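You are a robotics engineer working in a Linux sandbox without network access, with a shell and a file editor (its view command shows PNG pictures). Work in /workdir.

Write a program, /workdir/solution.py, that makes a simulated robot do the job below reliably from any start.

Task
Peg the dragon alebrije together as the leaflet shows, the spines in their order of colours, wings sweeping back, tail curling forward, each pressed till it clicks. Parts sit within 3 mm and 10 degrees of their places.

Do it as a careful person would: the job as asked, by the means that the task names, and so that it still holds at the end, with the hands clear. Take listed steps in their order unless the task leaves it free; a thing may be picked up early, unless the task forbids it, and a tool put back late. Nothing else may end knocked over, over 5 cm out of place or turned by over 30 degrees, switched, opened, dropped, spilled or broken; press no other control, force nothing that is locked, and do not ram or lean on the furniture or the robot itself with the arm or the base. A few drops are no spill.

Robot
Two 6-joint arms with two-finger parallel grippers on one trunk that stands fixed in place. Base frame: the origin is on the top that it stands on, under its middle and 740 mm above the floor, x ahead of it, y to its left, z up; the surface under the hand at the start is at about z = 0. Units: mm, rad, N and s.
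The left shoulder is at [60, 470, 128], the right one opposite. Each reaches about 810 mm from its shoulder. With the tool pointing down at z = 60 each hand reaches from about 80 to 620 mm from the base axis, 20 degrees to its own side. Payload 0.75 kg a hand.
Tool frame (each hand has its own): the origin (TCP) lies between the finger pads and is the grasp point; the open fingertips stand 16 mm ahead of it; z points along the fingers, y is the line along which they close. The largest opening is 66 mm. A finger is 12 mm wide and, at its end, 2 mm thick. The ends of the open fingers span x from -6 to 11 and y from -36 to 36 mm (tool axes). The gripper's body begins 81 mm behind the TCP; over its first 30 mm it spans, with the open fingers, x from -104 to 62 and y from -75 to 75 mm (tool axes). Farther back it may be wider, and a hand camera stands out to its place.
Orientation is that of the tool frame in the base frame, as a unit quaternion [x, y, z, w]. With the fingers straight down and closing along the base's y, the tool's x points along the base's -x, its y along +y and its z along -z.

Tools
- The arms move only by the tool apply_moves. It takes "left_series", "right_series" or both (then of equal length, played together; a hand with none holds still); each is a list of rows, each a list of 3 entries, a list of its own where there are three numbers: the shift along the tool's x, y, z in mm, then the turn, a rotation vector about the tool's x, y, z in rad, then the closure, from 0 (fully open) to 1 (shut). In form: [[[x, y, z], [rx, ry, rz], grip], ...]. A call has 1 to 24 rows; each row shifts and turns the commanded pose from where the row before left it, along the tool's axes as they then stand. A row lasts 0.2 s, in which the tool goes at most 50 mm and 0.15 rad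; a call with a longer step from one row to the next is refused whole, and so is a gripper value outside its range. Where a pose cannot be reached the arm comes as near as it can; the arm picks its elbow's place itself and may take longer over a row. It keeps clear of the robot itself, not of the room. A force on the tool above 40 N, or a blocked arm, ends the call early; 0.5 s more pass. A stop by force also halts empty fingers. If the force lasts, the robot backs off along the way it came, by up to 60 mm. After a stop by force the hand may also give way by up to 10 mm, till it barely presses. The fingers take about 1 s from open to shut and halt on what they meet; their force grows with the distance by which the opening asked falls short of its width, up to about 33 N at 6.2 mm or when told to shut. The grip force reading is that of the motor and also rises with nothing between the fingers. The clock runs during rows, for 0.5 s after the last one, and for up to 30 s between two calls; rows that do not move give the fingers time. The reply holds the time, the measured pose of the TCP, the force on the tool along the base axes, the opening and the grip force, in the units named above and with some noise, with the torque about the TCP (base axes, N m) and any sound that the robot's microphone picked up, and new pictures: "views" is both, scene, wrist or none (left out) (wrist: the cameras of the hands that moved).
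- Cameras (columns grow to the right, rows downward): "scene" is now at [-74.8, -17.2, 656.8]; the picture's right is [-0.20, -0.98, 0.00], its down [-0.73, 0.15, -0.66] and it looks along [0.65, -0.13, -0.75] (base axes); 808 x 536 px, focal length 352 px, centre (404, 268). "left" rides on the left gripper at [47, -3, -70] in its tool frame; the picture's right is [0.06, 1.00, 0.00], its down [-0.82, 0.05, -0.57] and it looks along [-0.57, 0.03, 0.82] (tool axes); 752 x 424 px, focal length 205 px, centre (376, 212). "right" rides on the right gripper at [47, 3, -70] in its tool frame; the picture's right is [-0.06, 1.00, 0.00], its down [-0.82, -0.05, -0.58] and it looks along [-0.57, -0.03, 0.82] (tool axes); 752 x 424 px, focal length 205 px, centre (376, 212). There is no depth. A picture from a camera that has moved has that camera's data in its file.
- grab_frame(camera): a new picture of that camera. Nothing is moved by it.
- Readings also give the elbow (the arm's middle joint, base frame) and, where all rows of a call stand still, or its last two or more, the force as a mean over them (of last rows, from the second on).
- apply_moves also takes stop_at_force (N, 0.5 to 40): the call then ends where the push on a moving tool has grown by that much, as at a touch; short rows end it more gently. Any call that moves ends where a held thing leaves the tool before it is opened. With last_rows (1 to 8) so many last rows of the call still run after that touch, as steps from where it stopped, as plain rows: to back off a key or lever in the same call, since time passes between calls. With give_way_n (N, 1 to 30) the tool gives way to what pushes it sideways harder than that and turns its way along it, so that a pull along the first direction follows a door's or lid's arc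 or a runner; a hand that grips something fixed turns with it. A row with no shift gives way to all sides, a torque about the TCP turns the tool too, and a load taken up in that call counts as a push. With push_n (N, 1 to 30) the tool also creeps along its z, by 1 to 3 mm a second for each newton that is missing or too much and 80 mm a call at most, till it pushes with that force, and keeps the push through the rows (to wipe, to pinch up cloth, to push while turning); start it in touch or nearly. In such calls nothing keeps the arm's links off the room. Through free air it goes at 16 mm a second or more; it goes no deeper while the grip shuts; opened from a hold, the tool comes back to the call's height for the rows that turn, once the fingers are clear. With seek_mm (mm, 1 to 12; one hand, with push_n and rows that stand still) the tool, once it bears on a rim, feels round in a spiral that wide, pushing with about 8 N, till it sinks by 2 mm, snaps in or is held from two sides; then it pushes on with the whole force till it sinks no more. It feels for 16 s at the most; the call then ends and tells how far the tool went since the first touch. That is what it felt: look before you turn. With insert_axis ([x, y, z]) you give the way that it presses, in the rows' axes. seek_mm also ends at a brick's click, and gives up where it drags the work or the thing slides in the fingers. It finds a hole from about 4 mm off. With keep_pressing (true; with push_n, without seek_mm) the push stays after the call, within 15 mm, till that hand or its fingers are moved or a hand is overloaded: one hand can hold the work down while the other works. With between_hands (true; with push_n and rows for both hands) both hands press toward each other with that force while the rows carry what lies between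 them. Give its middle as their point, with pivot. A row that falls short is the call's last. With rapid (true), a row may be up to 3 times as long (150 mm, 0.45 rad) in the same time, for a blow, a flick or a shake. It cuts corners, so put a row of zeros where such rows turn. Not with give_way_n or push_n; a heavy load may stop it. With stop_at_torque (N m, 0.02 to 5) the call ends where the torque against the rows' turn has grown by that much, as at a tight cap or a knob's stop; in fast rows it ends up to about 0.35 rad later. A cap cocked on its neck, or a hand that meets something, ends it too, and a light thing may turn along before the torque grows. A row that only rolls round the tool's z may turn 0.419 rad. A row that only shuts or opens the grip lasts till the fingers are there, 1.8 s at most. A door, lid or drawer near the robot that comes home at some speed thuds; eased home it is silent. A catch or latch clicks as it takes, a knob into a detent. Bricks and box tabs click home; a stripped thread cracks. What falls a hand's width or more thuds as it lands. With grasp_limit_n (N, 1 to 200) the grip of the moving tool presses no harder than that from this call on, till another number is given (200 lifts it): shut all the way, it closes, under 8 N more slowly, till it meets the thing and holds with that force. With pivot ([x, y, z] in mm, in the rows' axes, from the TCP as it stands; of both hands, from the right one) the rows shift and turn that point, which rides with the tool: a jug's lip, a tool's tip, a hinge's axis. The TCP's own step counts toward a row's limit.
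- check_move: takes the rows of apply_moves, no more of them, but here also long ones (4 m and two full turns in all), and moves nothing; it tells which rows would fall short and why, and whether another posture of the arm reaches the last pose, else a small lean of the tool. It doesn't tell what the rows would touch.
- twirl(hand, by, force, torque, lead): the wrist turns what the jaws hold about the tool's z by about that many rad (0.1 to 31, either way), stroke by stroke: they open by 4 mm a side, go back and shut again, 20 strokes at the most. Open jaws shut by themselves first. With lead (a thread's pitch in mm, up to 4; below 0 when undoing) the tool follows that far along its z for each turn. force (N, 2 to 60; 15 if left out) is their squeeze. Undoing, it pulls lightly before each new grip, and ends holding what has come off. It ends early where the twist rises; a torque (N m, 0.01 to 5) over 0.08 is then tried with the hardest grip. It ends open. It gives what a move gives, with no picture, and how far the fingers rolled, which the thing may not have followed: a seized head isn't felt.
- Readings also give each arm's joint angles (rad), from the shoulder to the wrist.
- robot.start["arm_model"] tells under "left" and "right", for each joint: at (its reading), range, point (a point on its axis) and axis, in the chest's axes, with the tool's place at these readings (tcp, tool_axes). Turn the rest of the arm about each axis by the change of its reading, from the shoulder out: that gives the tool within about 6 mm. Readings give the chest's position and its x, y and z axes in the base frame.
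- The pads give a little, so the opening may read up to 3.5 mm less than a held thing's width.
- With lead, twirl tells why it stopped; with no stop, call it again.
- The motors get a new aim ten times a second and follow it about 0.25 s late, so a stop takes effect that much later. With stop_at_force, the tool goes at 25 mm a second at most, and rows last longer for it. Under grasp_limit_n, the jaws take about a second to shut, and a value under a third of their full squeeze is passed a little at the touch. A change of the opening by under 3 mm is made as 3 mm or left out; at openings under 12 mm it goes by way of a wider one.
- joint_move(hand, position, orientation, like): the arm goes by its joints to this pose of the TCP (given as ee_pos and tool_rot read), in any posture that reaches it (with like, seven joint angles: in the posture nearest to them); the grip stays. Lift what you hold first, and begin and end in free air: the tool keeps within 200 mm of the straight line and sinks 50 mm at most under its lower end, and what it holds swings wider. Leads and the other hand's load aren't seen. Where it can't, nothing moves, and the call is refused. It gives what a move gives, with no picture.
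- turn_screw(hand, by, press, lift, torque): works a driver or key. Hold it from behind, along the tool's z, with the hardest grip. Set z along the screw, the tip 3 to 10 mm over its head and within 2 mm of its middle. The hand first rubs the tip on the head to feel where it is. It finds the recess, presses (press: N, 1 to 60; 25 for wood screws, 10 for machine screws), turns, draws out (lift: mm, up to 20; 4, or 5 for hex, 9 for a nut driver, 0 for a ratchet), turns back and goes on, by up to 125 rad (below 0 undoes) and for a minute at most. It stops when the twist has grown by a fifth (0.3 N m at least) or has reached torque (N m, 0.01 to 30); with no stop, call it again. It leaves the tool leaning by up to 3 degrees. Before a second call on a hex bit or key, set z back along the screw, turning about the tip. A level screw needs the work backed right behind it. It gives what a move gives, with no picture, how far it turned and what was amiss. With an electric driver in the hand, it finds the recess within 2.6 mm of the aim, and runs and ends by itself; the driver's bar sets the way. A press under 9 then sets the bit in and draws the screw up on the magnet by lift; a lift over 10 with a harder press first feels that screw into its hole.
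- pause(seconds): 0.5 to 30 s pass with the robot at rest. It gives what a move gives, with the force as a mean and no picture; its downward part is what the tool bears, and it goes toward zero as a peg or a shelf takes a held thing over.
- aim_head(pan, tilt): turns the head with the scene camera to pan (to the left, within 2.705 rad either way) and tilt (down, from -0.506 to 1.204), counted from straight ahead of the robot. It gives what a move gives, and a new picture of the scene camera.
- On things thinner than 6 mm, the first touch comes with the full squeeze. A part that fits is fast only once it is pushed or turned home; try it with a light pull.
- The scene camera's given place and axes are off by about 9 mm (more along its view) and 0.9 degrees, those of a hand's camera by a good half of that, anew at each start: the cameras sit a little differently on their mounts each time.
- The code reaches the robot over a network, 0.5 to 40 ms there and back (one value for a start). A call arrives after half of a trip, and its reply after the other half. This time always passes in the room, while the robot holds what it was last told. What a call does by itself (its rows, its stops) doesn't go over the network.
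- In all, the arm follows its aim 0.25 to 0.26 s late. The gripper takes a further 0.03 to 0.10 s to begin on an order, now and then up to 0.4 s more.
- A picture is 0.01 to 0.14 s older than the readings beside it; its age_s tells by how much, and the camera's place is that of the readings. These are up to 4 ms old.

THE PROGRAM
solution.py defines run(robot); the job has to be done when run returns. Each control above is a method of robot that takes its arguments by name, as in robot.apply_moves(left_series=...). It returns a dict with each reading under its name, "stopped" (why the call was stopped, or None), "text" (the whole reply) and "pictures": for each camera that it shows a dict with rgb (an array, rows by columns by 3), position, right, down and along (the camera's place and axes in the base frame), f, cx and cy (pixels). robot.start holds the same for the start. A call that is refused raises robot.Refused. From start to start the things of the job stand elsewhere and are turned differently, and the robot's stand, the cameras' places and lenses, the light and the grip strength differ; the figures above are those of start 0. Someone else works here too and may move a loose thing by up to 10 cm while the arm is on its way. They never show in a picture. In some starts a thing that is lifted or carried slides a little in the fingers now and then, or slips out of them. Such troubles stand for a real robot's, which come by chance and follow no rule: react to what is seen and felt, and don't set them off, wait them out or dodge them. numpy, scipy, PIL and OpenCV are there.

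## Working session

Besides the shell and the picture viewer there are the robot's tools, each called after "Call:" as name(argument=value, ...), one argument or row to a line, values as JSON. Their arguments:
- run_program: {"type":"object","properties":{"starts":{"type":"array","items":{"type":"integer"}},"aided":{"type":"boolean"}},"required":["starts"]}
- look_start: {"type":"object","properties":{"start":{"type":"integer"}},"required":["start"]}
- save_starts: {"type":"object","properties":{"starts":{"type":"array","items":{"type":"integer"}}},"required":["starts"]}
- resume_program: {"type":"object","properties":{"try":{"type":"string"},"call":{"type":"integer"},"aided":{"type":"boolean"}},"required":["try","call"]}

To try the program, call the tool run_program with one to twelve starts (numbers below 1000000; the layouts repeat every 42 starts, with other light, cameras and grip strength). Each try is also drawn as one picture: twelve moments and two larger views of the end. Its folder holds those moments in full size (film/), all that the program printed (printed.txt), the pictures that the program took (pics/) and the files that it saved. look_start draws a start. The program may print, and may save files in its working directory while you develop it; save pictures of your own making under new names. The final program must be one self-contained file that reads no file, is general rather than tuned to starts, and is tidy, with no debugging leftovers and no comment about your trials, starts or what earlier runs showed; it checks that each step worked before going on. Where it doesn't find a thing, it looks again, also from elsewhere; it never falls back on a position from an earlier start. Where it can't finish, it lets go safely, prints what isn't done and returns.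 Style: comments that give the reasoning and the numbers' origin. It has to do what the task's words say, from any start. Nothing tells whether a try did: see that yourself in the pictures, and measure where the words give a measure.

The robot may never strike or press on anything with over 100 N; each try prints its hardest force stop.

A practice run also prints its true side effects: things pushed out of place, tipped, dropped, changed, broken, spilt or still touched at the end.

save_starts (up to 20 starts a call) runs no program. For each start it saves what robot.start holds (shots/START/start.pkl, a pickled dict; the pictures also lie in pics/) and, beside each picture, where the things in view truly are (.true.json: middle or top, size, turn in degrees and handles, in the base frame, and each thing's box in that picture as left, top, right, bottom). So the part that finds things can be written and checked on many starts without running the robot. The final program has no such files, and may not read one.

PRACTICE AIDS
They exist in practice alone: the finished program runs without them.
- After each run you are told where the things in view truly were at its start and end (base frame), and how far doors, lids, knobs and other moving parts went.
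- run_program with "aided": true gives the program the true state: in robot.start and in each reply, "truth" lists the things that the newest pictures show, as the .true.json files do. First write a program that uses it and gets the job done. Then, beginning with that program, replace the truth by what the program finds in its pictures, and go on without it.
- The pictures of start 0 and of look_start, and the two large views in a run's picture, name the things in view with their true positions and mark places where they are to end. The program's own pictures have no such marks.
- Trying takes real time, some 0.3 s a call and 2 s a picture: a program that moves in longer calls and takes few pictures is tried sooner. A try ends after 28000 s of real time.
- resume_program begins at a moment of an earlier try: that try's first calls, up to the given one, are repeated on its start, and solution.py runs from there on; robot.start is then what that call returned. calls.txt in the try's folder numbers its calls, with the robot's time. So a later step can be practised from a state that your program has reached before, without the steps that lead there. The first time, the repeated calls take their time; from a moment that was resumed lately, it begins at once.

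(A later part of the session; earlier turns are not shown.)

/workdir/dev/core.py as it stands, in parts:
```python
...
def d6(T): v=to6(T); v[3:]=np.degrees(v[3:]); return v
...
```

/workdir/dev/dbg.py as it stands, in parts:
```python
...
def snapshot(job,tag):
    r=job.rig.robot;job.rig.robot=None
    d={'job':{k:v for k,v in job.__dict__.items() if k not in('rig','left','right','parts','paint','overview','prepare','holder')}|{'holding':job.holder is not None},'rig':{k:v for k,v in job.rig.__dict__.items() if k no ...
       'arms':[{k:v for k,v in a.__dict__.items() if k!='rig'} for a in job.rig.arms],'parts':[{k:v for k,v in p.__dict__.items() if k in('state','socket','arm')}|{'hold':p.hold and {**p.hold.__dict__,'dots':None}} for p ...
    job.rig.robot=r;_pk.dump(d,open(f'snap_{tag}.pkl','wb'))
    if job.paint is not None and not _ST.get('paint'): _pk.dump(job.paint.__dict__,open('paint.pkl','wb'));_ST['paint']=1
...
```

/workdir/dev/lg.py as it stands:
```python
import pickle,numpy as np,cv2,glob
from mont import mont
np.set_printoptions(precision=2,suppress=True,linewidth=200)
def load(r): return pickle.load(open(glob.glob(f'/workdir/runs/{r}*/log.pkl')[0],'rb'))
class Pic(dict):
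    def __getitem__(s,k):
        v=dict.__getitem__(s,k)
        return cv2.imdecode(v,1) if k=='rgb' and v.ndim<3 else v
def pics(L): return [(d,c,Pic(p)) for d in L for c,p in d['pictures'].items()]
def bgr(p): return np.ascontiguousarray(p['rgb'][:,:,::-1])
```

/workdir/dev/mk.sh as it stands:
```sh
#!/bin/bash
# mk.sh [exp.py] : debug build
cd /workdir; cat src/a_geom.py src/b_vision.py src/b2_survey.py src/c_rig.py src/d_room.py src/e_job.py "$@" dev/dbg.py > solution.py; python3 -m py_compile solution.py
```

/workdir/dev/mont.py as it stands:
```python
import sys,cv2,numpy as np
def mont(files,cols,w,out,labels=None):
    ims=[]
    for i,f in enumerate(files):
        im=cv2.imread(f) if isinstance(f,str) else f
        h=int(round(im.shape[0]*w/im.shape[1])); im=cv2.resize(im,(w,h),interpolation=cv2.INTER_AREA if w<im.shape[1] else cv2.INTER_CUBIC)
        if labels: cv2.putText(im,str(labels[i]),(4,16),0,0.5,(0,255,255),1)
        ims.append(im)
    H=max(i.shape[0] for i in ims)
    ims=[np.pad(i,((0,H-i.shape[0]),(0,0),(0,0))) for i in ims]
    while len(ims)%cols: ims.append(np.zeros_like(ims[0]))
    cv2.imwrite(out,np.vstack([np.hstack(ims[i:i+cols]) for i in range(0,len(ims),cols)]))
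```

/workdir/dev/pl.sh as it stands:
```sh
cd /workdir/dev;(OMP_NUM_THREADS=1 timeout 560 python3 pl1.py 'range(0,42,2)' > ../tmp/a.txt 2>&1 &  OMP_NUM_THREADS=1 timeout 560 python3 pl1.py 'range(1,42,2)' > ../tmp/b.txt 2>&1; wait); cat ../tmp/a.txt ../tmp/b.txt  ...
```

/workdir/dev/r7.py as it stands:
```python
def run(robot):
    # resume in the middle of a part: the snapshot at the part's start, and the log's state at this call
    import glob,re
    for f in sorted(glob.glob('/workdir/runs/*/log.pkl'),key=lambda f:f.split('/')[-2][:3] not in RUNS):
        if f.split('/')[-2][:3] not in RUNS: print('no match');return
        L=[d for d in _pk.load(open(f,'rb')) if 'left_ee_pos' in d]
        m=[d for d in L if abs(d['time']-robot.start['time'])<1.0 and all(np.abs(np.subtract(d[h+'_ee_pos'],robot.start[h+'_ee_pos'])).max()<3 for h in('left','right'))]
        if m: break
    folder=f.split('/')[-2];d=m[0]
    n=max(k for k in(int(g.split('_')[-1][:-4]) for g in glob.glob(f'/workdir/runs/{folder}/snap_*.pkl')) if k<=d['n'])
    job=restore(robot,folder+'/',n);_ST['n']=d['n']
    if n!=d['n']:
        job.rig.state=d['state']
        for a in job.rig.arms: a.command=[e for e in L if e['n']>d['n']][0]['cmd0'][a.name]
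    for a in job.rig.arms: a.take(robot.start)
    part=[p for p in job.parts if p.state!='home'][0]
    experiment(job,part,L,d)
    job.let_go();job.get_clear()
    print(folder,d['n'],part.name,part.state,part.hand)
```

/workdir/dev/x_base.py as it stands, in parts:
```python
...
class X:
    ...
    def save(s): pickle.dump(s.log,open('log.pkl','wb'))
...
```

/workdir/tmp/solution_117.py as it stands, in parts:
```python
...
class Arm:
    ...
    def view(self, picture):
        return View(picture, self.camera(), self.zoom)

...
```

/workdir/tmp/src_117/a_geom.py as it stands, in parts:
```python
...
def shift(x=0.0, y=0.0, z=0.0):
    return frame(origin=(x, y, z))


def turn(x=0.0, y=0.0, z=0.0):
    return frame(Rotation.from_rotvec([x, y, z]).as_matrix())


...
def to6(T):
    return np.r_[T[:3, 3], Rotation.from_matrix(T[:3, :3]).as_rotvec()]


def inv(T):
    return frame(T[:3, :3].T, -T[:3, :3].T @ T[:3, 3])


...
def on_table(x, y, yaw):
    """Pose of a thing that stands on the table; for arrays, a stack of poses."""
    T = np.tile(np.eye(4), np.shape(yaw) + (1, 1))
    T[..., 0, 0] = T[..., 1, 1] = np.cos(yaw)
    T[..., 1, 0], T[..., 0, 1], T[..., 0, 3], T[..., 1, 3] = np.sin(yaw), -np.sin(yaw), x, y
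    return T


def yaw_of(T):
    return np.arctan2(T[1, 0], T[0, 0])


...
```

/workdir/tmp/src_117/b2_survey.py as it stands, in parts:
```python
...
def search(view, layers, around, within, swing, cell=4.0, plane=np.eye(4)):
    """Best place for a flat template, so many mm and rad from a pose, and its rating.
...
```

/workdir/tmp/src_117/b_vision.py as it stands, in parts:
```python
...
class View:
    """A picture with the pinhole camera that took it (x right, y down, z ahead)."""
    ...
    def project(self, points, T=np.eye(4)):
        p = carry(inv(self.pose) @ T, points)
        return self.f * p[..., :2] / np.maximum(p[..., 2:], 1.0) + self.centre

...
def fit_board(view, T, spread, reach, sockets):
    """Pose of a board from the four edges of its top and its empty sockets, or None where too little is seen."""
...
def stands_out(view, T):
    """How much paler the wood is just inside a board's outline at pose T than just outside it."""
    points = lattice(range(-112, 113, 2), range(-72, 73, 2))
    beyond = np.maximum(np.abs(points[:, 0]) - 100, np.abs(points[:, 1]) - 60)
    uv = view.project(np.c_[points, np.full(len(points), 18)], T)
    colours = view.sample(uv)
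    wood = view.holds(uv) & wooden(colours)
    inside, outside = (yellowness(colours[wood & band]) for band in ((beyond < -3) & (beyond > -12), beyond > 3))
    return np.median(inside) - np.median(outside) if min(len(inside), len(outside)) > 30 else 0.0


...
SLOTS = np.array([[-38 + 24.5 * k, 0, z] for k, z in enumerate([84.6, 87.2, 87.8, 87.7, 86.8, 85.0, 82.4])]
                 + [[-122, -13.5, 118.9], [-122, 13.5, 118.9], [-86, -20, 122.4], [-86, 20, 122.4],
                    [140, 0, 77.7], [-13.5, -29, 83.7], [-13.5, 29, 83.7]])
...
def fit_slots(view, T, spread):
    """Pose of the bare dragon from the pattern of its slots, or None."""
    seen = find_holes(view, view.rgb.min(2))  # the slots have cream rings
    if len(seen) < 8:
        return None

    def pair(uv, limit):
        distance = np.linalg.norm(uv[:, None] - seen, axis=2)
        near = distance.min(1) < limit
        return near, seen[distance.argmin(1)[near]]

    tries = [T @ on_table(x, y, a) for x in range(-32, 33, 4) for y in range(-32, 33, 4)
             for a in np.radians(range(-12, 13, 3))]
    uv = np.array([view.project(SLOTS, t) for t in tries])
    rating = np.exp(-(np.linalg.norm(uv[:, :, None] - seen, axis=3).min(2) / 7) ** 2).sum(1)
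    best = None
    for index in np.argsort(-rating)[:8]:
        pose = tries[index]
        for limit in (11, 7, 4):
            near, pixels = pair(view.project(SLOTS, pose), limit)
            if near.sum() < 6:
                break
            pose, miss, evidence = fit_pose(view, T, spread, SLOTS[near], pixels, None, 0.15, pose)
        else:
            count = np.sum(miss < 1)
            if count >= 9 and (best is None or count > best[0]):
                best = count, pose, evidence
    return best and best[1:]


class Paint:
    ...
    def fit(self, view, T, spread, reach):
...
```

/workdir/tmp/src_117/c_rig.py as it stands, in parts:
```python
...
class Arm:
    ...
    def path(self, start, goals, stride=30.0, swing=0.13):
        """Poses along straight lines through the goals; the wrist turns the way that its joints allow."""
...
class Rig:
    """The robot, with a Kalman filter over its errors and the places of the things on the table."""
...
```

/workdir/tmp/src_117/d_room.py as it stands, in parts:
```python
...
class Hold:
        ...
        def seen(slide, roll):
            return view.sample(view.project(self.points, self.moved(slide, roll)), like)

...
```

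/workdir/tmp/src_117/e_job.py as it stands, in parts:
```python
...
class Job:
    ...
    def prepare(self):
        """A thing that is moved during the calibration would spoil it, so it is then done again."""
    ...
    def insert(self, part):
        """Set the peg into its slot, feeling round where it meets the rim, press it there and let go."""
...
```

```bash
cd /workdir && python3 - <<'P'
from PIL import Image
import glob
fs=['005','006','008','010','013','016']
ims=[Image.open(f'runs/117_start1130/pics/{f}_left.png').convert('RGB') for f in fs]
W,H=ims[0].size
o=Image.new('RGB',(W*2,H*3))
for k,i in enumerate(ims): o.paste(i,((k%2)*W,(k//2)*H))
o.save('tmp/c1130.png')
P
cat dev/dbg.py; cat dev/core.py; ls dev | head -80
```

```text
# ---- development aids (not in the final file) ----
import pickle as _pk, traceback as _tb
np.set_printoptions(precision=2,suppress=True,linewidth=220)
_LOG=[];_TXT=open('dbg.txt','w');_ST={'t':0,'n':0}
def dbg(*a): print(f"[{_ST['n']} {_ST['t']:.0f}]",*a,file=_TXT,flush=True)
def d6(T): v=to6(T); v[3:]=np.degrees(v[3:]); return v
_call=Rig.call
def _logged(self,name,**kw):
    rep=_call(self,name,**kw);_ST['t']=rep.get('time',_ST['t']);_ST['n']+=name not in('grab_frame','check_move')
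    d={k:v for k,v in rep.items() if k!='pictures'};d.update(call=name,n=_ST['n'],kw={k:v for k,v in kw.items() if 'series' not in k})
    d['pictures']={c:{**p,'rgb':cv2.imencode('.png',np.asarray(p['rgb']))[1]} for c,p in rep.get('pictures',{}).items()}
    d['cam']={a.name:a.camera() for a in self.arms};d['tool']={a.name:a.tool() for a in self.arms};d['zoom']={a.name:a.zoom for a in self.arms};d['state']=self.state.copy();d['cmd0']={a.name:a.command.copy() for a in self.arms};d['rows']={k:v for k,v in kw.items() if 'series' in k}
    _LOG.append(d)
    extra=[l for l in rep['text'].split('\n') if not l.startswith(('time','left_','right_','left j','right j','chest','head','taken','stops so far','hardest','left joints','right joints'))]
    if extra or rep.get('stopped'): dbg('REPLY',rep.get('stopped'),extra)
    if d['pictures']: dbg('PIC',sum(len(e['pictures']) for e in _LOG)-1,*d['pictures'])
    _ST['rig']=self
    return rep
Rig.call=_logged
_run=run
def run(robot):
    try: _run(robot)
    except Exception: dbg(_tb.format_exc()); print(_tb.format_exc()[-600:])
    finally: _pk.dump(_LOG,open('log.pkl','wb'))
def snapshot(job,tag):
    r=job.rig.robot;job.rig.robot=None
    d={'job':{k:v for k,v in job.__dict__.items() if k not in('rig','left','right','parts','paint','overview','prepare','holder')}|{'holding':job.holder is not None},'rig':{k:v for k,v in job.rig.__dict__.items() if k not in('left','right','arms','robot')},
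       'arms':[{k:v for k,v in a.__dict__.items() if k!='rig'} for a in job.rig.arms],'parts':[{k:v for k,v in p.__dict__.items() if k in('state','socket','arm')}|{'hold':p.hold and {**p.hold.__dict__,'dots':None}} for p in job.parts]}
    job.rig.robot=r;_pk.dump(d,open(f'snap_{tag}.pkl','wb'))
    if job.paint is not None and not _ST.get('paint'): _pk.dump(job.paint.__dict__,open('paint.pkl','wb'));_ST['paint']=1
def restore(robot,folder,n):
    import glob;folder=(glob.glob(f'/workdir/runs/{folder}') or glob.glob(f'/workdir/runs/{folder}*'))[0]
    d=_pk.load(open(f'{folder}/snap_{n}.pkl','rb'));st=robot.start
    class R0: start={**st,'pictures':_pk.load(open('/workdir/shots/0/start.pkl','rb'))['pictures']}
    job=Job(R0);job.rig.robot=robot;job.__dict__.update(d['job']);job.rig.__dict__.update(d['rig'])
    for a,x in zip(job.rig.arms,d['arms']): a.__dict__.update(x)
    for a,x in zip(job.parts,d['parts']):
        a.__dict__.update(x)
        if a.hold: h=Hold.__new__(Hold);h.__dict__.update(a.hold);a.hold=h
    job.holder=job.__dict__.get("holder") or (job.left if job.__dict__.get("holding") else None)
    job.paint=Paint();job.paint.__dict__.update(_pk.load(open(f'{folder}/paint.pkl','rb')));_ST['n']=n
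    return job
_mount=Job.mount
def _m(self,part):
    snapshot(self,_ST['n']);return _mount(self,part)
Job.mount=_m

def truth_off(part,T):
    """error of the estimated box centre in the part's axes (est - true), and tilts"""
    r=np.r_[part.rim,[[0,0,-PEG]]];c=carry(T,(r.min(0)+r.max(0))/2)
    for d in _LOG[::-1][:8]:
        ts=[t for t in d.get('truth') or [] if part.name in t['name'] and 'board' not in t['name'] and np.linalg.norm(t['centre']-c)<60]
        if ts:
            t=min(ts,key=lambda t:np.linalg.norm(t['centre']-c))
            return f"c{c.round()} off{((c-t['centre'])@T[:3,:3]).round(1)} tilt {np.degrees(np.arccos(T[2,2])):.0f}/{t['tilt']} yaw {np.degrees(yaw_of(T)):.0f}/{t['yaw']}"
    return f'c{c.round()} no truth'
import glob
for _f in sorted(glob.glob('/workdir/src/[a-z]*_*.py'),key=lambda f:f.replace('_','0')): exec(compile(open(_f).read(),_f,'exec'))
import pickle,time
from mont import mont
from lg import load,pics,bgr
def readpose(d,h): return frame(Rotation.from_quat(d[h+'_tool_rot']).as_matrix(),d[h+'_ee_pos'])
def d6(T): v=to6(T); v[3:]=np.degrees(v[3:]); return v
def vw(e):
    d,c,p=e; return View(p,d['cam'][c],d['zoom'][c]) if c!='scene' else View(p,camera_pose(p))
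class Canvas:
    def __init__(s,v,k=2): s.k=k;s.v=v;s.im=cv2.resize(np.ascontiguousarray(v.rgb[...,::-1]).astype(np.uint8),None,fx=k,fy=k,interpolation=cv2.INTER_CUBIC)
    def px(s,uv): return np.rint(((np.array(uv)+.5)*s.k-.5)*16).astype(np.int32)
    def poly(s,X,T=np.eye(4),col=(0,0,255),closed=True): cv2.polylines(s.im,[s.px(s.v.project(np.array(X,float),T))],closed,col,1,cv2.LINE_AA,4);return s
    def dots(s,uv,col=(0,255,0),r=1):
        for p in s.px(uv): cv2.circle(s.im,(int(p[0]),int(p[1])),r*16,col,-1,cv2.LINE_AA,4)
        return s
    def crop(s,x0,y0,x1,y1): return s.im[y0*s.k:y1*s.k,x0*s.k:x1*s.k]
bf.py
bf1.py
bf2.py
bi.py
ck.py
ck2.py
ck3.py
col1.py
core.py
dbg.py
dp.py
ds.py
e1.py
e10.py
e11.py
e12.py
e13.py
e2.py
e20.py
e21.py
e3.py
e4.py
e5.py
e6.py
e7.py
e8.py
e9.py
e_common.py
ev.py
f1.py
f2.py
f3.py
fb1.py
fc.py
final.sh
fing1.py
fitshape.py
g1.py
h1.py
h10.py
h2.py
h3.py
h4.py
h5.py
h6.py
h7.py
h8.py
h9.py
held.py
hf.py
hf2.py
hf3.py
hq.py
hs.py
hs2.py
hs3.py
hs4.py
hs5.py
hs6.py
hs7.py
hyst.py
inj.py
inn.py
iz.py
kin1.py
kin2.py
lag1.py
lag2.py
lag3.py
lag4.py
lb.py
lg.py
mk.sh
mont.py
ob1.py
ob2.py
ob3.py
ob4.py
ob5.py
pk.py
```

View /workdir/tmp/c1130.png

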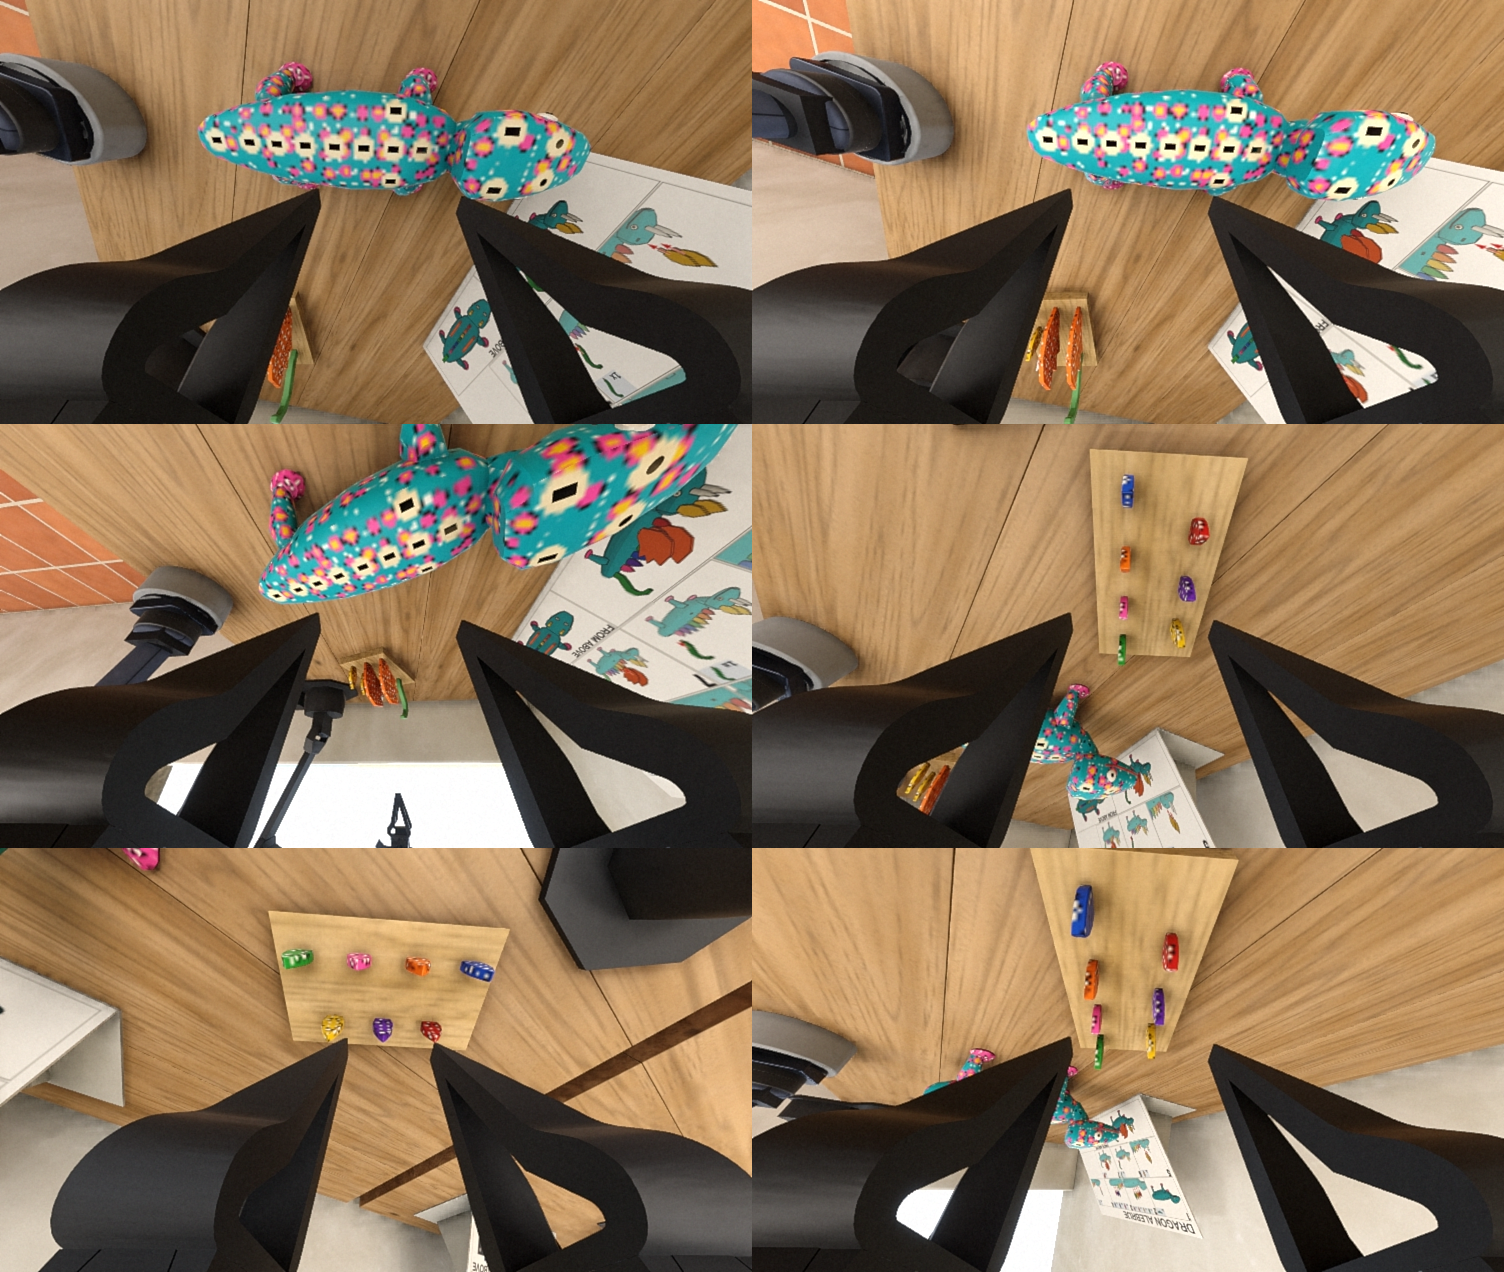

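```bash
cd /workdir && cat > dev/cal_only.py <<'P'

def run(robot):
    job=Job(robot)
    try: job.prepare()
    except Trouble as t: print('FAILED',t)
    snapshot(job,'cal')
P
bash dev/mk.sh dev/cal_only.py && cat dev/lg.py
```

```text
import pickle,numpy as np,cv2,glob
from mont import mont
np.set_printoptions(precision=2,suppress=True,linewidth=200)
def load(r): return pickle.load(open(glob.glob(f'/workdir/runs/{r}*/log.pkl')[0],'rb'))
class Pic(dict):
    def __getitem__(s,k):
        v=dict.__getitem__(s,k)
        return cv2.imdecode(v,1) if k=='rgb' and v.ndim<3 else v
def pics(L): return [(d,c,Pic(p)) for d in L for c,p in d['pictures'].items()]
def bgr(p): return np.ascontiguousarray(p['rgb'][:,:,::-1])
```

Call:
run_program(
  starts=[1130],
  aided=true,
)

```text
start 1130: the program ran to its end; ended at 216 s after 69 calls; force stops 0; side effects: none; picture: runs/118_start1130/film.png
truly, at the start (base frame, mm): dragon body middle [314.0, 95.0, 62.0], turned -161.0 degrees; red spine middle [295.0, 435.0, 28.0], turned -54.0 degrees; orange spine middle [262.0, 379.0, 31.0], turned -54.0 degrees; yellow spine middle [355.0, 355.0, 34.0], turned -54.0 degrees; green spine middle [321.0, 299.0, 35.0], turned -54.0 degrees; blue spine middle [232.0, 420.0, 34.0], turned -54.0 degrees; purple spine middle [325.0, 395.0, 31.0], turned -54.0 degrees; pink spine middle [292.0, 339.0, 28.0], turned -54.0 degrees; white horn middle [237.0, -349.0, 34.0], turned -67.0 degrees; yellow ear middle [198.0, -257.0, 39.0], turned -67.0 degrees; orange wing middle [248.0, -271.0, 56.0], turned -67.0 degrees; white horn middle [256.0, -395.0, 34.0], turned -67.0 degrees; yellow ear middle [218.0, -303.0, 39.0], turned -67.0 degrees; orange wing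 middle [284.0, -256.0, 56.0], turned -67.0 degrees; green tail middle [313.0, -363.0, 63.0], turned -67.0 degrees; spine drying board middle [301.0, 377.0, 9.0], turned -54.0 degrees
truly, at the end (base frame, mm): dragon body middle [314.0, 95.0, 62.0], turned -161.0 degrees; red spine middle [295.0, 435.0, 28.0], turned -54.0 degrees; orange spine middle [262.0, 379.0, 31.0], turned -54.0 degrees; yellow spine middle [355.0, 355.0, 34.0], turned -54.0 degrees; green spine middle [321.0, 299.0, 35.0], turned -54.0 degrees; blue spine middle [232.0, 420.0, 34.0], turned -54.0 degrees; purple spine middle [325.0, 395.0, 31.0], turned -54.0 degrees; pink spine middle [292.0, 339.0, 28.0], turned -54.0 degrees; white horn middle [237.0, -349.0, 34.0], turned -67.0 degrees; yellow ear middle [198.0, -257.0, 39.0], turned -67.0 degrees; orange wing middle [248.0, -271.0, 56.0], turned -67.0 degrees; white horn middle [256.0, -395.0, 34.0], turned -67.0 degrees; yellow ear middle [218.0, -303.0, 39.0], turned -67.0 degrees; orange wing middle [284.0, -256.0, 56.0], turned -67.0 degrees; green tail middle [313.0, -363.0, 63.0], turned -67.0 degrees; spine drying board middle [301.0, 377.0, 9.0], turned -54.0 degrees
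the left camera did not make out its fingers, its board and the dragon
the left camera did not make out its fingers, its board and the dragon
the left camera did not make out its fingers, its board and the dragon
the left camera did not make out its fingers, its board and the dragon
```

```bash
cd /workdir && cp tmp/solution_117.py solution.py; d=$(ls -td runs/*1130* | head -1); echo $d; grep -v "travel\|REPLY" $d/dbg.txt | cut -c1-190 | head -70
```

```text
runs/118_start1130
[3 7] PIC 0 scene
[3 7] rough dragon 0.74 [288.  80.] -159.37351937529036
[3 7] rough left board 1.07 [284. 368.] -52.80336948095713
[3 7] rough right board 0.86 [ 248. -320.] -69.99210333488185
[4 12] PIC 1 left
[4 12] NOT SEEN dragon
[5 14] PIC 2 left
[5 14] NOT SEEN dragon
[6 17] PIC 3 left
[6 17] left dragon innov [-35.48  -3.78   2.07  -1.89  -0.19   0.04] True -> [ 321.88   84.07 -159.78]
[8 22] PIC 4 left
[8 22] left left board innov [15.19 29.6  -2.08  0.5  -0.25  0.58] True -> [310.4  373.86 -53.77]
[10 29] PIC 5 left
[10 29] left left board innov [-6.3  -1.82  0.05  0.16 -0.23  0.01] True -> [304.47 373.76 -53.7 ]
[12 36] PIC 6 left
[12 36] left left board innov [-0.51  0.19  0.23 -0.13 -0.05  0.02] True -> [303.74 374.14 -53.79]
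[13 40] TROUBLE the left camera did not make out its fingers, its board and the dragon
[14 41] PIC 7 scene
[14 41] rough dragon 0.74 [288.  80.] -159.37351937529036
[14 41] rough left board 1.05 [284. 368.] -52.80336948095713
[14 41] rough right board 0.86 [ 248. -320.] -69.99210333488185
[15 46] PIC 8 left
[15 46] NOT SEEN dragon
[16 48] PIC 9 left
[16 48] NOT SEEN dragon
[17 52] PIC 10 left
[17 52] NOT SEEN dragon
[19 57] PIC 11 left
[19 57] left left board innov [ 1.88 32.62  1.8   0.43  1.36  1.47] True -> [311.88 377.82 -51.25]
[21 63] PIC 12 left
[21 63] left left board innov [-11.62  -4.11   0.2    0.14  -0.11  -0.01] True -> [304.36 375.19 -51.05]
[23 71] PIC 13 left
[23 71] left left board innov [ 1.26 -0.45  0.9  -1.04 -0.35 -0.29] True -> [303.55 375.14 -53.56]
[24 74] TROUBLE the left camera did not make out its fingers, its board and the dragon
[25 76] PIC 14 scene
[25 76] rough dragon 0.74 [288.  84.] -159.37351937529036
[25 76] rough left board 1.04 [284. 368.] -52.80336948095713
[25 76] rough right board 0.85 [ 248. -320.] -69.99210333488185
[26 80] PIC 15 left
[26 80] NOT SEEN dragon
[27 83] PIC 16 left
[27 83] NOT SEEN dragon
[28 86] PIC 17 left
[28 86] left dragon innov [-30.99   0.29   1.98  -2.1   -0.17  -0.1 ] True -> [ 319.42   82.15 -160.06]
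[30 91] PIC 18 left
[30 91] left left board innov [17.61 27.01 -1.76  0.29 -0.33  0.27] True -> [311.27 371.5  -53.85]
[32 98] PIC 19 left
[32 98] left left board innov [-7.79  1.75 -0.1   0.22 -0.1   0.09] True -> [304.74 373.63 -53.67]
[34 105] PIC 20 left
[34 105] left left board innov [-0.47  0.04  0.22 -0.02  0.05 -0.03] True -> [303.76 373.88 -53.8 ]
[35 109] TROUBLE the left camera did not make out its fingers, its board and the dragon
[36 110] PIC 21 scene
[36 110] rough dragon 0.74 [288.  80.] -159.37351937529036
[36 110] rough left board 1.04 [284. 368.] -52.80336948095713
[36 110] rough right board 0.86 [ 248. -320.] -69.99210333488185
[37 115] PIC 22 left
[37 115] NOT SEEN dragon
[38 117] PIC 23 left
[38 117] NOT SEEN dragon
[39 121] PIC 24 left
[39 121] NOT SEEN dragon
[41 126] PIC 25 left
[41 126] left left board innov [-1.15 33.72  2.23  0.52  1.43  1.4 ] True -> [310.66 380.12 -51.3 ]
[43 132] PIC 26 left
[43 132] left left board innov [-9.78 -7.87 -0.13  0.05 -0.25 -0.07] True -> [302.52 375.7  -51.16]
[45 140] PIC 27 left
[45 140] left left board innov [ 1.78 -0.53  0.76 -1.01 -0.66 -0.37] True -> [302.41 375.93 -53.89]
[46 142] TROUBLE the left camera did not make out its fingers, its board and the dragon
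[47 144] PIC 28 scene
[47 144] rough dragon 0.74 [288.  80.] -159.37351937529036
```

```bash
cd /workdir && grep -l "did not make out" runs/*/printed.txt | tr '\n' ' '; echo; python3 - <<'P'
import glob,re,numpy as np
rows={}
for f in sorted(glob.glob('runs/*/dbg.txt')):
    n=int(f.split('/')[1].split('_')[0]); s=f.split('start')[1].split('/')[0]
    L=open(f).read().split('\n')
    if not any('rough dragon' in l for l in L[:6]): continue
    got={};miss=0
    for l in L[:90]:
        m=re.search(r'(left|right) (dragon|left board|right board) innov \[(.*?)\]',l)
        if m and m[2] not in got: got[m[2]]=np.array(m[3].split(),float)
        if 'NOT SEEN' in l: miss+=1
        if len(got)==3: break
    if len(got)==3: rows[s]=(got,miss)
print(len(rows))
for t in('dragon','left board','right board'):
    a=np.array([np.abs(g[t][:2]).max() for g,_ in rows.values()]);print(t,np.percentile(a,[50,75,90,97,100]).round(1),np.sort(a)[-8:].round())
print({s:m for s,(g,m) in rows.items() if m})
P
sed -n 394,420p src/e_job.py
```

```text
runs/056_start1038/printed.txt runs/067_start1042/printed.txt runs/117_start1130/printed.txt runs/118_start1130/printed.txt 
93
dragon [15.8 22.1 27.8 39.4 46.9] [32. 32. 33. 38. 39. 41. 43. 47.]
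left board [12.2 15.7 22.  26.5 29.4] [24. 24. 24. 25. 26. 28. 28. 29.]
right board [13.4 18.2 22.6 27.1 36.3] [24. 25. 26. 26. 27. 28. 34. 36.]
{'8': 1, '20': 2, '21': 1, '32': 1, '1016': 1, '1028': 2, '1032': 3, '1033': 1, '1038': 3, '1009': 1, '1041': 1, '1042': 4, '1046': 1, '2041': 1}
    def locate(self, arm, thing, *guesses):
        """Look for a thing from well above, and from other sides if need be: at the guessed places, then at its own."""
        places = [*guesses, self.rig.place(thing)]
        point = carry(places[0], [0, 0, 100 if thing == "dragon" else 18])
        for turned in (0, 0.8, -0.8):
            picture = self.look_at(arm, point, self.across(arm, places[0]) + turned, 0, 220)
            for T in places:
                self.rig.forget(thing, T)
                if self.observe(arm, thing, picture) is not None:
                    return
        raise Trouble(f"the {thing} is not where it was")

    def approach(self, arm, thing, goal):
        """Go to a pose over a thing, goal(), and see that the thing is still there."""
        located = False
        for _ in range(3):
            picture = self.travel(arm, goal(), look=True)
            self.check_hold(arm, picture)
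            if self.observe(arm, thing, picture) is None and not located:
                self.locate(arm, thing)  # if it does not show from the work pose, this look has to do
                located = True
            elif np.linalg.norm((goal() - arm.tool())[:2, 3]) < 25:
                return
        raise Trouble(f"the {arm.name} hand does not get over the {thing}")

    # ----- one part -----
```

```bash
cd /workdir && ls runs/*/log.pkl | wc -l; cat src/a_geom.py | sed -n 1,72p; cat > dev/cal_set.py <<'P'
# collects the first dragon / board pictures of each logged run, with the pose that was finally found
import sys;sys.path.insert(0,'/workdir/dev')
from core import *
import re,os
out={}
for f in sorted(glob.glob('/workdir/runs/*/log.pkl')):
    r=f.split('/')[-2];s=r.split('start')[1]
    if int(r[:3])<56: continue
    txt=open(f.replace('log.pkl','dbg.txt')).read().split('\n')[:100]
    if not any('rough dragon' in l for l in txt[:6]): continue
    P=pics(pickle.load(open(f,'rb')));items=[];seen={}
    for i,l in enumerate(txt):
        m=re.search(r'PIC (\d+) (left|right)$',l)
        if not m: continue
        nxt=txt[i+1] if i+1<len(txt) else ''
        t=next((t for t in('dragon','left board','right board') if t in nxt),None)
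        if t is None or seen.get(t,0)>=3: continue
        seen[t]=seen.get(t,0)+1
        d,c,p=P[int(m[1])]
        items.append(dict(thing=t,k=seen[t],pic=dict(p),cam=d['cam'][c],zoom=d['zoom'][c],T=on_table(*d['state'][Rig.THINGS[t]]),line=nxt))
    out[s]=items
pickle.dump(out,open('/workdir/tmp/calset.pkl','wb'));print(len(out),sum(map(len,out.values())))
P
time python3 dev/cal_set.py
```

```text
219
"""Pegs the dragon alebrije together in the leaflet's order: seven spines, horns, ears, tail, wings.

The head camera finds the dragon, the two drying boards and the leaflet. The arms' readings are
millimetres and degrees off, so every hand picture also feeds a filter that learns these errors.
Each part is drawn from its board, set into its slot by sight and feel, and pressed until the
microphone hears its click. Where a slot is out of reach, the dragon is first slid nearer.
A part that has swung in the fingers or fallen is taken by its peg and handed over into a proper grip.
"""
import cv2
import numpy as np
from scipy import ndimage
from scipy.optimize import linear_sum_assignment, minimize
from scipy.spatial.transform import Rotation

# ---------------------------------------------------------------------------
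# Frames: 4 x 4 matrices, in mm and rad.
# ---------------------------------------------------------------------------


def frame(axes=np.eye(3), origin=(0, 0, 0)):
    T = np.eye(4)
    T[:3, :3], T[:3, 3] = axes, origin
    return T


def shift(x=0.0, y=0.0, z=0.0):
    return frame(origin=(x, y, z))


def turn(x=0.0, y=0.0, z=0.0):
    return frame(Rotation.from_rotvec([x, y, z]).as_matrix())


def from6(v):
    return shift(*v[:3]) @ turn(*v[3:6])


def to6(T):
    return np.r_[T[:3, 3], Rotation.from_matrix(T[:3, :3]).as_rotvec()]


def inv(T):
    return frame(T[:3, :3].T, -T[:3, :3].T @ T[:3, 3])


def carry(T, points):
    return np.asarray(points, float) @ T[:3, :3].T + T[:3, 3]


def on_table(x, y, yaw):
    """Pose of a thing that stands on the table; for arrays, a stack of poses."""
    T = np.tile(np.eye(4), np.shape(yaw) + (1, 1))
    T[..., 0, 0] = T[..., 1, 1] = np.cos(yaw)
    T[..., 1, 0], T[..., 0, 1], T[..., 0, 3], T[..., 1, 3] = np.sin(yaw), -np.sin(yaw), x, y
    return T


def yaw_of(T):
    return np.arctan2(T[1, 0], T[0, 0])


def wrap(angle):
    return (angle + np.pi) % (2 * np.pi) - np.pi


def jacobian(function, x, step=1e-4):
    base = function(x)
    return base, np.array([function(x + step * e) - base for e in np.eye(len(x))]).T / step


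DOWN = frame(np.diag([-1.0, 1.0, -1.0]))  # fingers down, hand camera on the -x side

40 357
real	0m6.711s
user	0m2.959s
sys	0m1.734s
```

```bash
cd /workdir && cp -r src tmp/src_117b && python3 - <<'P'
s=open('src/b_vision.py').read()
old=s[s.index("    tries = [T @ on_table(x, y, a) for x in range(-32, 33, 4)"):s.index("        for limit in (11, 7, 4):")]
new='''    # The head camera's error and the arm's add up, so a first guess may be 5 cm off.
    x, y, yaw = np.stack(np.meshgrid(range(-64, 65, 4), range(-64, 65, 4), np.radians(range(-12, 13, 3)))).reshape(3, -1)
    tries = T @ on_table(x, y, yaw)
    uv = view.project(SLOTS @ tries[:, :3, :3].transpose(0, 2, 1) + tries[:, None, :3, 3])
    rating = np.exp(-(cKDTree(seen).query(uv)[0] / 7) ** 2).sum(1)
    best = None
    for index in np.argsort(-rating)[:12]:
        pose = tries[index]
'''
s=s.replace(old,new);open('src/b_vision.py','w').write(s)
s=open('src/a_geom.py').read()
s=s.replace("from scipy.spatial.transform import Rotation","from scipy.spatial import cKDTree\nfrom scipy.spatial.transform import Rotation");open('src/a_geom.py','w').write(s)
P
grep -n "cKDTree\|def lattice" -r src | head; cat > dev/cal_t.py <<'P'
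import sys;sys.path.insert(0,'/workdir/dev')
from core import *
from lg import Pic
from collections import Counter
S=pickle.load(open('/workdir/tmp/calset.pkl','rb'))
old={};exec(open('/workdir/tmp/solution_117.py').read(),old)
rng=np.random.default_rng(0);sp=np.array([35,35,12,.03,.03,.2]);C=Counter();tt=0;n=0
def same(a,b): v=to6(inv(a)@b);return np.hypot(*v[:2])<8 and abs(v[5])<.06
for s,items in S.items():
    for it in items:
        if it['thing']!='dragon' or it['k']==2: continue
        v=View(Pic(it['pic']),it['cam'],it['zoom'])
        t0=time.time();ref=fit_slots(v,it['T'],sp);tt+=time.time()-t0;n+=1
        o=old['fit_slots'](v,it['T'],sp)
        C['asis',ref is not None,o is not None, ref is None or o is None or same(ref[0],o[0])]+=1
        if ref is None: print('none',s,it['k'],it['line'][:50]);continue
        for _ in range(2):
            a=rng.uniform(0,7);r=rng.uniform(25,60);T=on_table(*(ref[0][:2,3]+r*np.array([np.cos(a),np.sin(a)])),yaw_of(ref[0])+rng.uniform(-.1,.1))
            for nm,f in(('new',fit_slots),('old',old['fit_slots'])):
                g=f(v,T,sp);C[nm,'none' if g is None else 'ok' if same(g[0],ref[0]) else 'WRONG']+=1
        g=fit_slots(v,ref[0]@turn(z=np.pi),sp);C['flipped','none' if g is None else 'WRONG']+=1
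print(sorted(C.items(),key=str),tt/n)
P
time python3 dev/cal_t.py
```

```text
src/a_geom.py:13:from scipy.spatial import cKDTree
src/b2_survey.py:9:def lattice(xs, ys):
src/b_vision.py:302:    rating = np.exp(-(cKDTree(seen).query(uv)[0] / 7) ** 2).sum(1)
none 1033 1 [4 13] left dragon innov [  3.35  27.63  -2.42   0
none 1033 3 [6 20] NOT SEEN dragon
none 1035 1 [4 13] right dragon innov [  -5.6    14.37    0.02
none 1042 1 [4 14] NOT SEEN dragon
none 1042 3 [6 20] NOT SEEN dragon
none 1047 1 [4 13] right dragon innov [  -0.16  -32.46    3.86
none 1011 1 [4 13] right dragon innov [   4.39   -3.31    7.11
[(('asis', False, False, True), 7), (('asis', True, False, True), 2), (('asis', True, True, np.True_), 71), (('flipped', 'none'), 73), (('new', 'ok'), 146), (('old', 'none'), 65), (('old', 'ok'), 81)] 0.15214814841747284
real	1m19.853s
user	1m19.787s
sys	0m0.596s
```

```bash
cd /workdir && cat > dev/cal_t2.py <<'P'
import sys;sys.path.insert(0,'/workdir/dev')
from core import *
from lg import Pic
from collections import Counter
S=pickle.load(open('/workdir/tmp/calset.pkl','rb'))
rng=np.random.default_rng(0);sp=np.array([35,35,12,.03,.03,.2]);C=Counter();tt=0;n=0
def same(a,b): v=to6(inv(a)@b);return np.hypot(*v[:2])<8 and abs(v[5])<.06
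for s in('1033','1035','1042','1047','1011'):
    print(s,[(it['k'],fit_slots(View(Pic(it['pic']),it['cam'],it['zoom']),it['T']@turn(z=np.pi),sp) is not None) for it in S[s] if it['thing']=='dragon'])
sp=np.array([31,31,5,.012,.012,.2])
for s,items in S.items():
    for it in items:
        if it['thing']=='dragon' or it['k']!=1: continue
        v=View(Pic(it['pic']),it['cam'],it['zoom'])
        t0=time.time();ref=fit_board(v,it['T'],sp,34,[]);tt+=time.time()-t0;n+=1
        if ref is None: print('none',s,it['line'][:50]);continue
        for _ in range(2):
            a=rng.uniform(0,7);r=rng.uniform(25,55);T=on_table(*(ref[0][:2,3]+r*np.array([np.cos(a),np.sin(a)])),yaw_of(ref[0])+rng.uniform(-.06,.06))
            g=fit_board(v,T,sp,34,[]);k='none' if g is None else 'ok' if same(g[0],ref[0]) else 'WRONG'
            C['single',int(r//10),k]+=1
            if g is None:
                for x,y in((25,25),(25,-25),(-25,25),(-25,-25)):
                    g=fit_board(v,T@shift(x,y),sp,34,[])
                    if g is not None: break
                k='none' if g is None else 'ok' if same(g[0],ref[0]) else 'WRONG'
                C['multi',k]+=1
            if k=='WRONG': print(s,it['thing'],round(r),d6(inv(ref[0])@g[0]).round(1),round(stands_out(v,g[0]),3),round(stands_out(v,ref[0]),3))
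print(sorted(C.items(),key=str),tt/n)
P
time python3 dev/cal_t2.py; grep -n "stands_out" src/*
```

```text
1033 [(1, True), (2, False), (3, False)]
1035 [(1, True), (2, False), (3, False)]
1042 [(1, True), (2, False), (3, False)]
1047 [(1, True), (2, False), (3, False)]
1011 [(1, True), (2, False), (3, False)]
1029 left board 49 [-0.2 54.9  0.4 -0.2  0.1 -0. ] 0.021 0.034
1029 right board 47 [ 16.3  -5.  -22.6  -0.3   0.9  -0.3] 0.031 0.041
1029 right board 49 [ 0.2 54.9  0.5 -0.1  0.7  0.1] 0.006 0.041
1030 right board 38 [ 13.1  -3.9 -17.9   0.1   0.3  -0.1] 0.023 0.035
1031 right board 46 [ 0.  69.6  0.6 -0.2  0.5  0.4] 0.01 0.038
1032 right board 52 [  0.2 -55.3  -0.    0.9  -0.9   2.2] 0.021 0.039
1033 left board 50 [-2.7 37.8  3.6  1.6  0.1  1.7] 0.027 0.033
1034 left board 44 [-0.  37.   0.4  1.   0.4  1. ] 0.026 0.034
1035 right board 54 [ -1.3 -58.1  -0.9   0.9  -0.3  -2.5] 0.002 0.036
1036 left board 54 [ 0.  55.   0.2 -0.2  0.2 -0.1] 0.025 0.041
1038 right board 47 [ 0.1 24.3  0.3  0.1  0.4 -0.1] 0.04 0.005
1038 right board 47 [ 0.2 24.3  0.3  0.1  0.4 -0.1] 0.04 0.005
1038 left board 50 [ 0.1 55.   0.6 -0.   0.4 -0.1] 0.027 0.038
1008 right board 52 [  0.1 -43.9   0.1  -0.   -0.1   0.3] 0.004 0.039
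1008 left board 36 [-0.1 37.5  0.   0.   0.   0.1] 0.032 0.038
1009 right board 54 [ -0.8 -59.4  -0.6   0.7  -0.5  -1.1] 0.001 0.035
1010 left board 49 [ 0.1 55.   0.1 -0.2  0.2 -0.2] 0.028 0.039
1010 left board 53 [ 0.1 55.   0.1 -0.1  0.2 -0.1] 0.028 0.039
1042 right board 45 [-23.4   7.4  33.3   0.2  -0.4   0.1] 0.031 0.037
1043 left board 40 [ 65.1  22.7 -80.9  -0.7  -1.3  -0.4] 0.029 0.034
1045 right board 40 [ -0.3 -62.5  -0.6  -0.1  -0.9   0.1] 0.006 0.044
1045 left board 42 [-0.9 37.4  1.5  1.3  0.5  1.5] 0.025 0.039
1047 right board 51 [ -0.  -42.   -0.2   0.   -0.2   0.1] 0.006 0.04
1048 right board 51 [ 5.7 70.1 -0.9  1.2 -0.1 -4.7] 0.008 0.043
1048 right board 50 [-15.6   8.4  27.1  -0.3   1.1  -0.4] 0.034 0.043
1049 right board 38 [ 0.1 55.3  0.1 -0.1  0.3  0. ] 0.011 0.042
1011 left board 46 [ 0.1 37.2  0.3  0.7  0.4  0.8] 0.027 0.036
1013 right board 47 [ 1.8 29.2  0.2 -2.1  1.6 -2. ] 0.033 0.04
1077 right board 55 [  0.1 -49.6   0.1   0.    0.1   0.1] 0.003 0.037
1077 right board 43 [ 0.5 72.1  0.5  0.4  0.3 -0.7] 0.011 0.037
1087 right board 50 [ 0.7 68.7 -0.3 -0.  -0.2 -1.2] 0.007 0.041
1087 right board 50 [ -1.3 -58.6  -1.    0.6  -0.7  -2.1] 0.008 0.041
2011 right board 54 [ 18.5  -6.2 -25.1  -0.    0.4  -0.1] 0.024 0.038
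1120 right board 39 [  0.  -43.7   0.    0.1  -0.    0.1] 0.026 0.047
1130 left board 42 [ 0.1 54.8  0.6 -0.3  0.5 -0.1] 0.022 0.036
[(('multi', 'WRONG'), 3), (('multi', 'ok'), 17), (('single', 2, 'ok'), 15), (('single', 3, 'WRONG'), 4), (('single', 3, 'none'), 1), (('single', 3, 'ok'), 51), (('single', 4, 'WRONG'), 17), (('single', 4, 'none'), 12), (('single', 4, 'ok'), 28), (('single', 5, 'WRONG'), 11), (('single', 5, 'none'), 7), (('single', 5, 'ok'), 12)] 0.11270016959950893
src/b_vision.py:253:def stands_out(view, T):
src/e_job.py:506:        lying, lifted = (stands_out(arm.view(picture), T) for T in (self.rig.place(part.board), arm.tool() @ board))
real	0m31.462s
user	0m31.452s
sys	0m0.427s
```

```bash
cd /workdir && python3 - <<'P'
s=open('src/b_vision.py').read()
a='''    return np.median(inside) - np.median(outside) if min(len(inside), len(outside)) > 30 else 0.0
'''
s=s.replace(a,a+'''

def find_board(view, T, spread, sockets):
    """The best fit from several guesses round T: from over 35 mm off, a seam or a row of parts can pass for an edge."""
    fits = [fit_board(view, T @ shift(x, y), spread, 34, sockets)
            for x, y in ((0, 0), (22, 26), (22, -26), (-22, 26), (-22, -26))]
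    return max(filter(None, fits), key=lambda fit: stands_out(view, fit[0]), default=None)
''');open('src/b_vision.py','w').write(s)
P
cat > dev/cal_t3.py <<'P'
import sys;sys.path.insert(0,'/workdir/dev')
from core import *
from lg import Pic
from collections import Counter
S=pickle.load(open('/workdir/tmp/calset.pkl','rb'))
rng=np.random.default_rng(int(sys.argv[1]));C=Counter()
def same(a,b): v=to6(inv(a)@b);return np.hypot(*v[:2])<8 and abs(v[5])<.06
sp=np.array([31,31,5,.012,.012,.2])
for s,items in S.items():
    for it in items:
        if it['thing']=='dragon' or it['k']!=int(sys.argv[1]): continue
        v=View(Pic(it['pic']),it['cam'],it['zoom'])
        ref=find_board(v,it['T'],sp,[]);o=fit_board(v,it['T'],sp,34,[])
        if ref is None or o is None or not same(ref[0],o[0]): print('differs',s,it['thing'],it['line'][:70],ref and d6(inv(it['T'])@ref[0]).round(1))
        if ref is None: continue
        for _ in range(2):
            a=rng.uniform(0,7);r=rng.uniform(10,55);T=on_table(*(ref[0][:2,3]+r*np.array([np.cos(a),np.sin(a)])),yaw_of(ref[0])+rng.uniform(-.06,.06))
            for nm,g in(('old',fit_board(v,T,sp,34,[])),('new',find_board(v,T,sp,[]))):
                k='none' if g is None else 'ok' if same(g[0],ref[0]) else 'WRONG';C[nm,k]+=1
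            if k=='WRONG': print(s,it['thing'],round(r),d6(inv(ref[0])@g[0]).round(1),round(stands_out(v,g[0]),3),round(stands_out(v,ref[0]),3))
print(sorted(C.items(),key=str))
P
export OMP_NUM_THREADS=1; (python3 dev/cal_t3.py 1 > tmp/t31.txt &  python3 dev/cal_t3.py 2 > tmp/t32.txt; wait); tail -n 15 tmp/t31.txt tmp/t32.txt; sed -n 949,1004p src/e_job.py
```

```text
==> tmp/t31.txt <==
differs 1038 right board [9 27] NOT SEEN right board [13.2 33.5  0.2 -0.1 -0.3 -0.6]
[(('new', 'ok'), 158), (('old', 'WRONG'), 14), (('old', 'none'), 9), (('old', 'ok'), 135)]

==> tmp/t32.txt <==
differs 1038 right board [11 33] NOT SEEN right board [12.7 35.5  0.3  0.1 -0.1 -0.7]
[(('new', 'ok'), 158), (('old', 'WRONG'), 26), (('old', 'none'), 23), (('old', 'ok'), 109)]
    def get_clear(self):
        self.hold_down(None)
        for arm in self.rig.arms:
            self.park(arm)

    def recover(self):
        """Get clear, and see whether anything has been moved."""
        self.get_clear()
        for thing, T in self.survey().items():
            change = to6(inv(self.rig.place(thing)) @ T)
            dbg('survey', thing, d6(inv(self.rig.place(thing)) @ T))
            if np.linalg.norm(change[:2]) > 16 or abs(change[5]) > 0.13:
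                arm = min(self.rig.arms, key=lambda arm: np.linalg.norm(arm.shoulder - T[:3, 3]))
                self.locate(arm, thing, T)
                self.park(arm)

    def persist(self, part):
        """Mount a part, taking it up again after each trouble."""
        for attempt in range(8):
            dbg('=====', part.name, part.state)
            try:
                if attempt:
                    self.recover()
                    self.regain(part)
                if part.state != "home":
                    self.mount(part)
                return
            except Trouble as trouble:
                print(f"{part.name}: {trouble}")
                dbg('TROUBLE', trouble)

    def assemble(self):
        """The order is binding, so the work ends at a part that cannot be mounted."""
        self.prepare()
        for part in self.parts:
            self.persist(part)
            if part.state != "home":
                return

    def let_go(self):
        for part in self.parts:
            if part.held:
                self.lay_down(part)

    def work(self):
        for step in (self.assemble, self.let_go, self.get_clear):
            try:
                step()
            except Trouble as trouble:
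                print(trouble)
        missing = [p.name for p in self.parts if p.state != "home"]
        print("Not done: " + ", ".join(missing) if missing else "All parts have clicked home.")


def run(robot):
    Job(robot).work()
```

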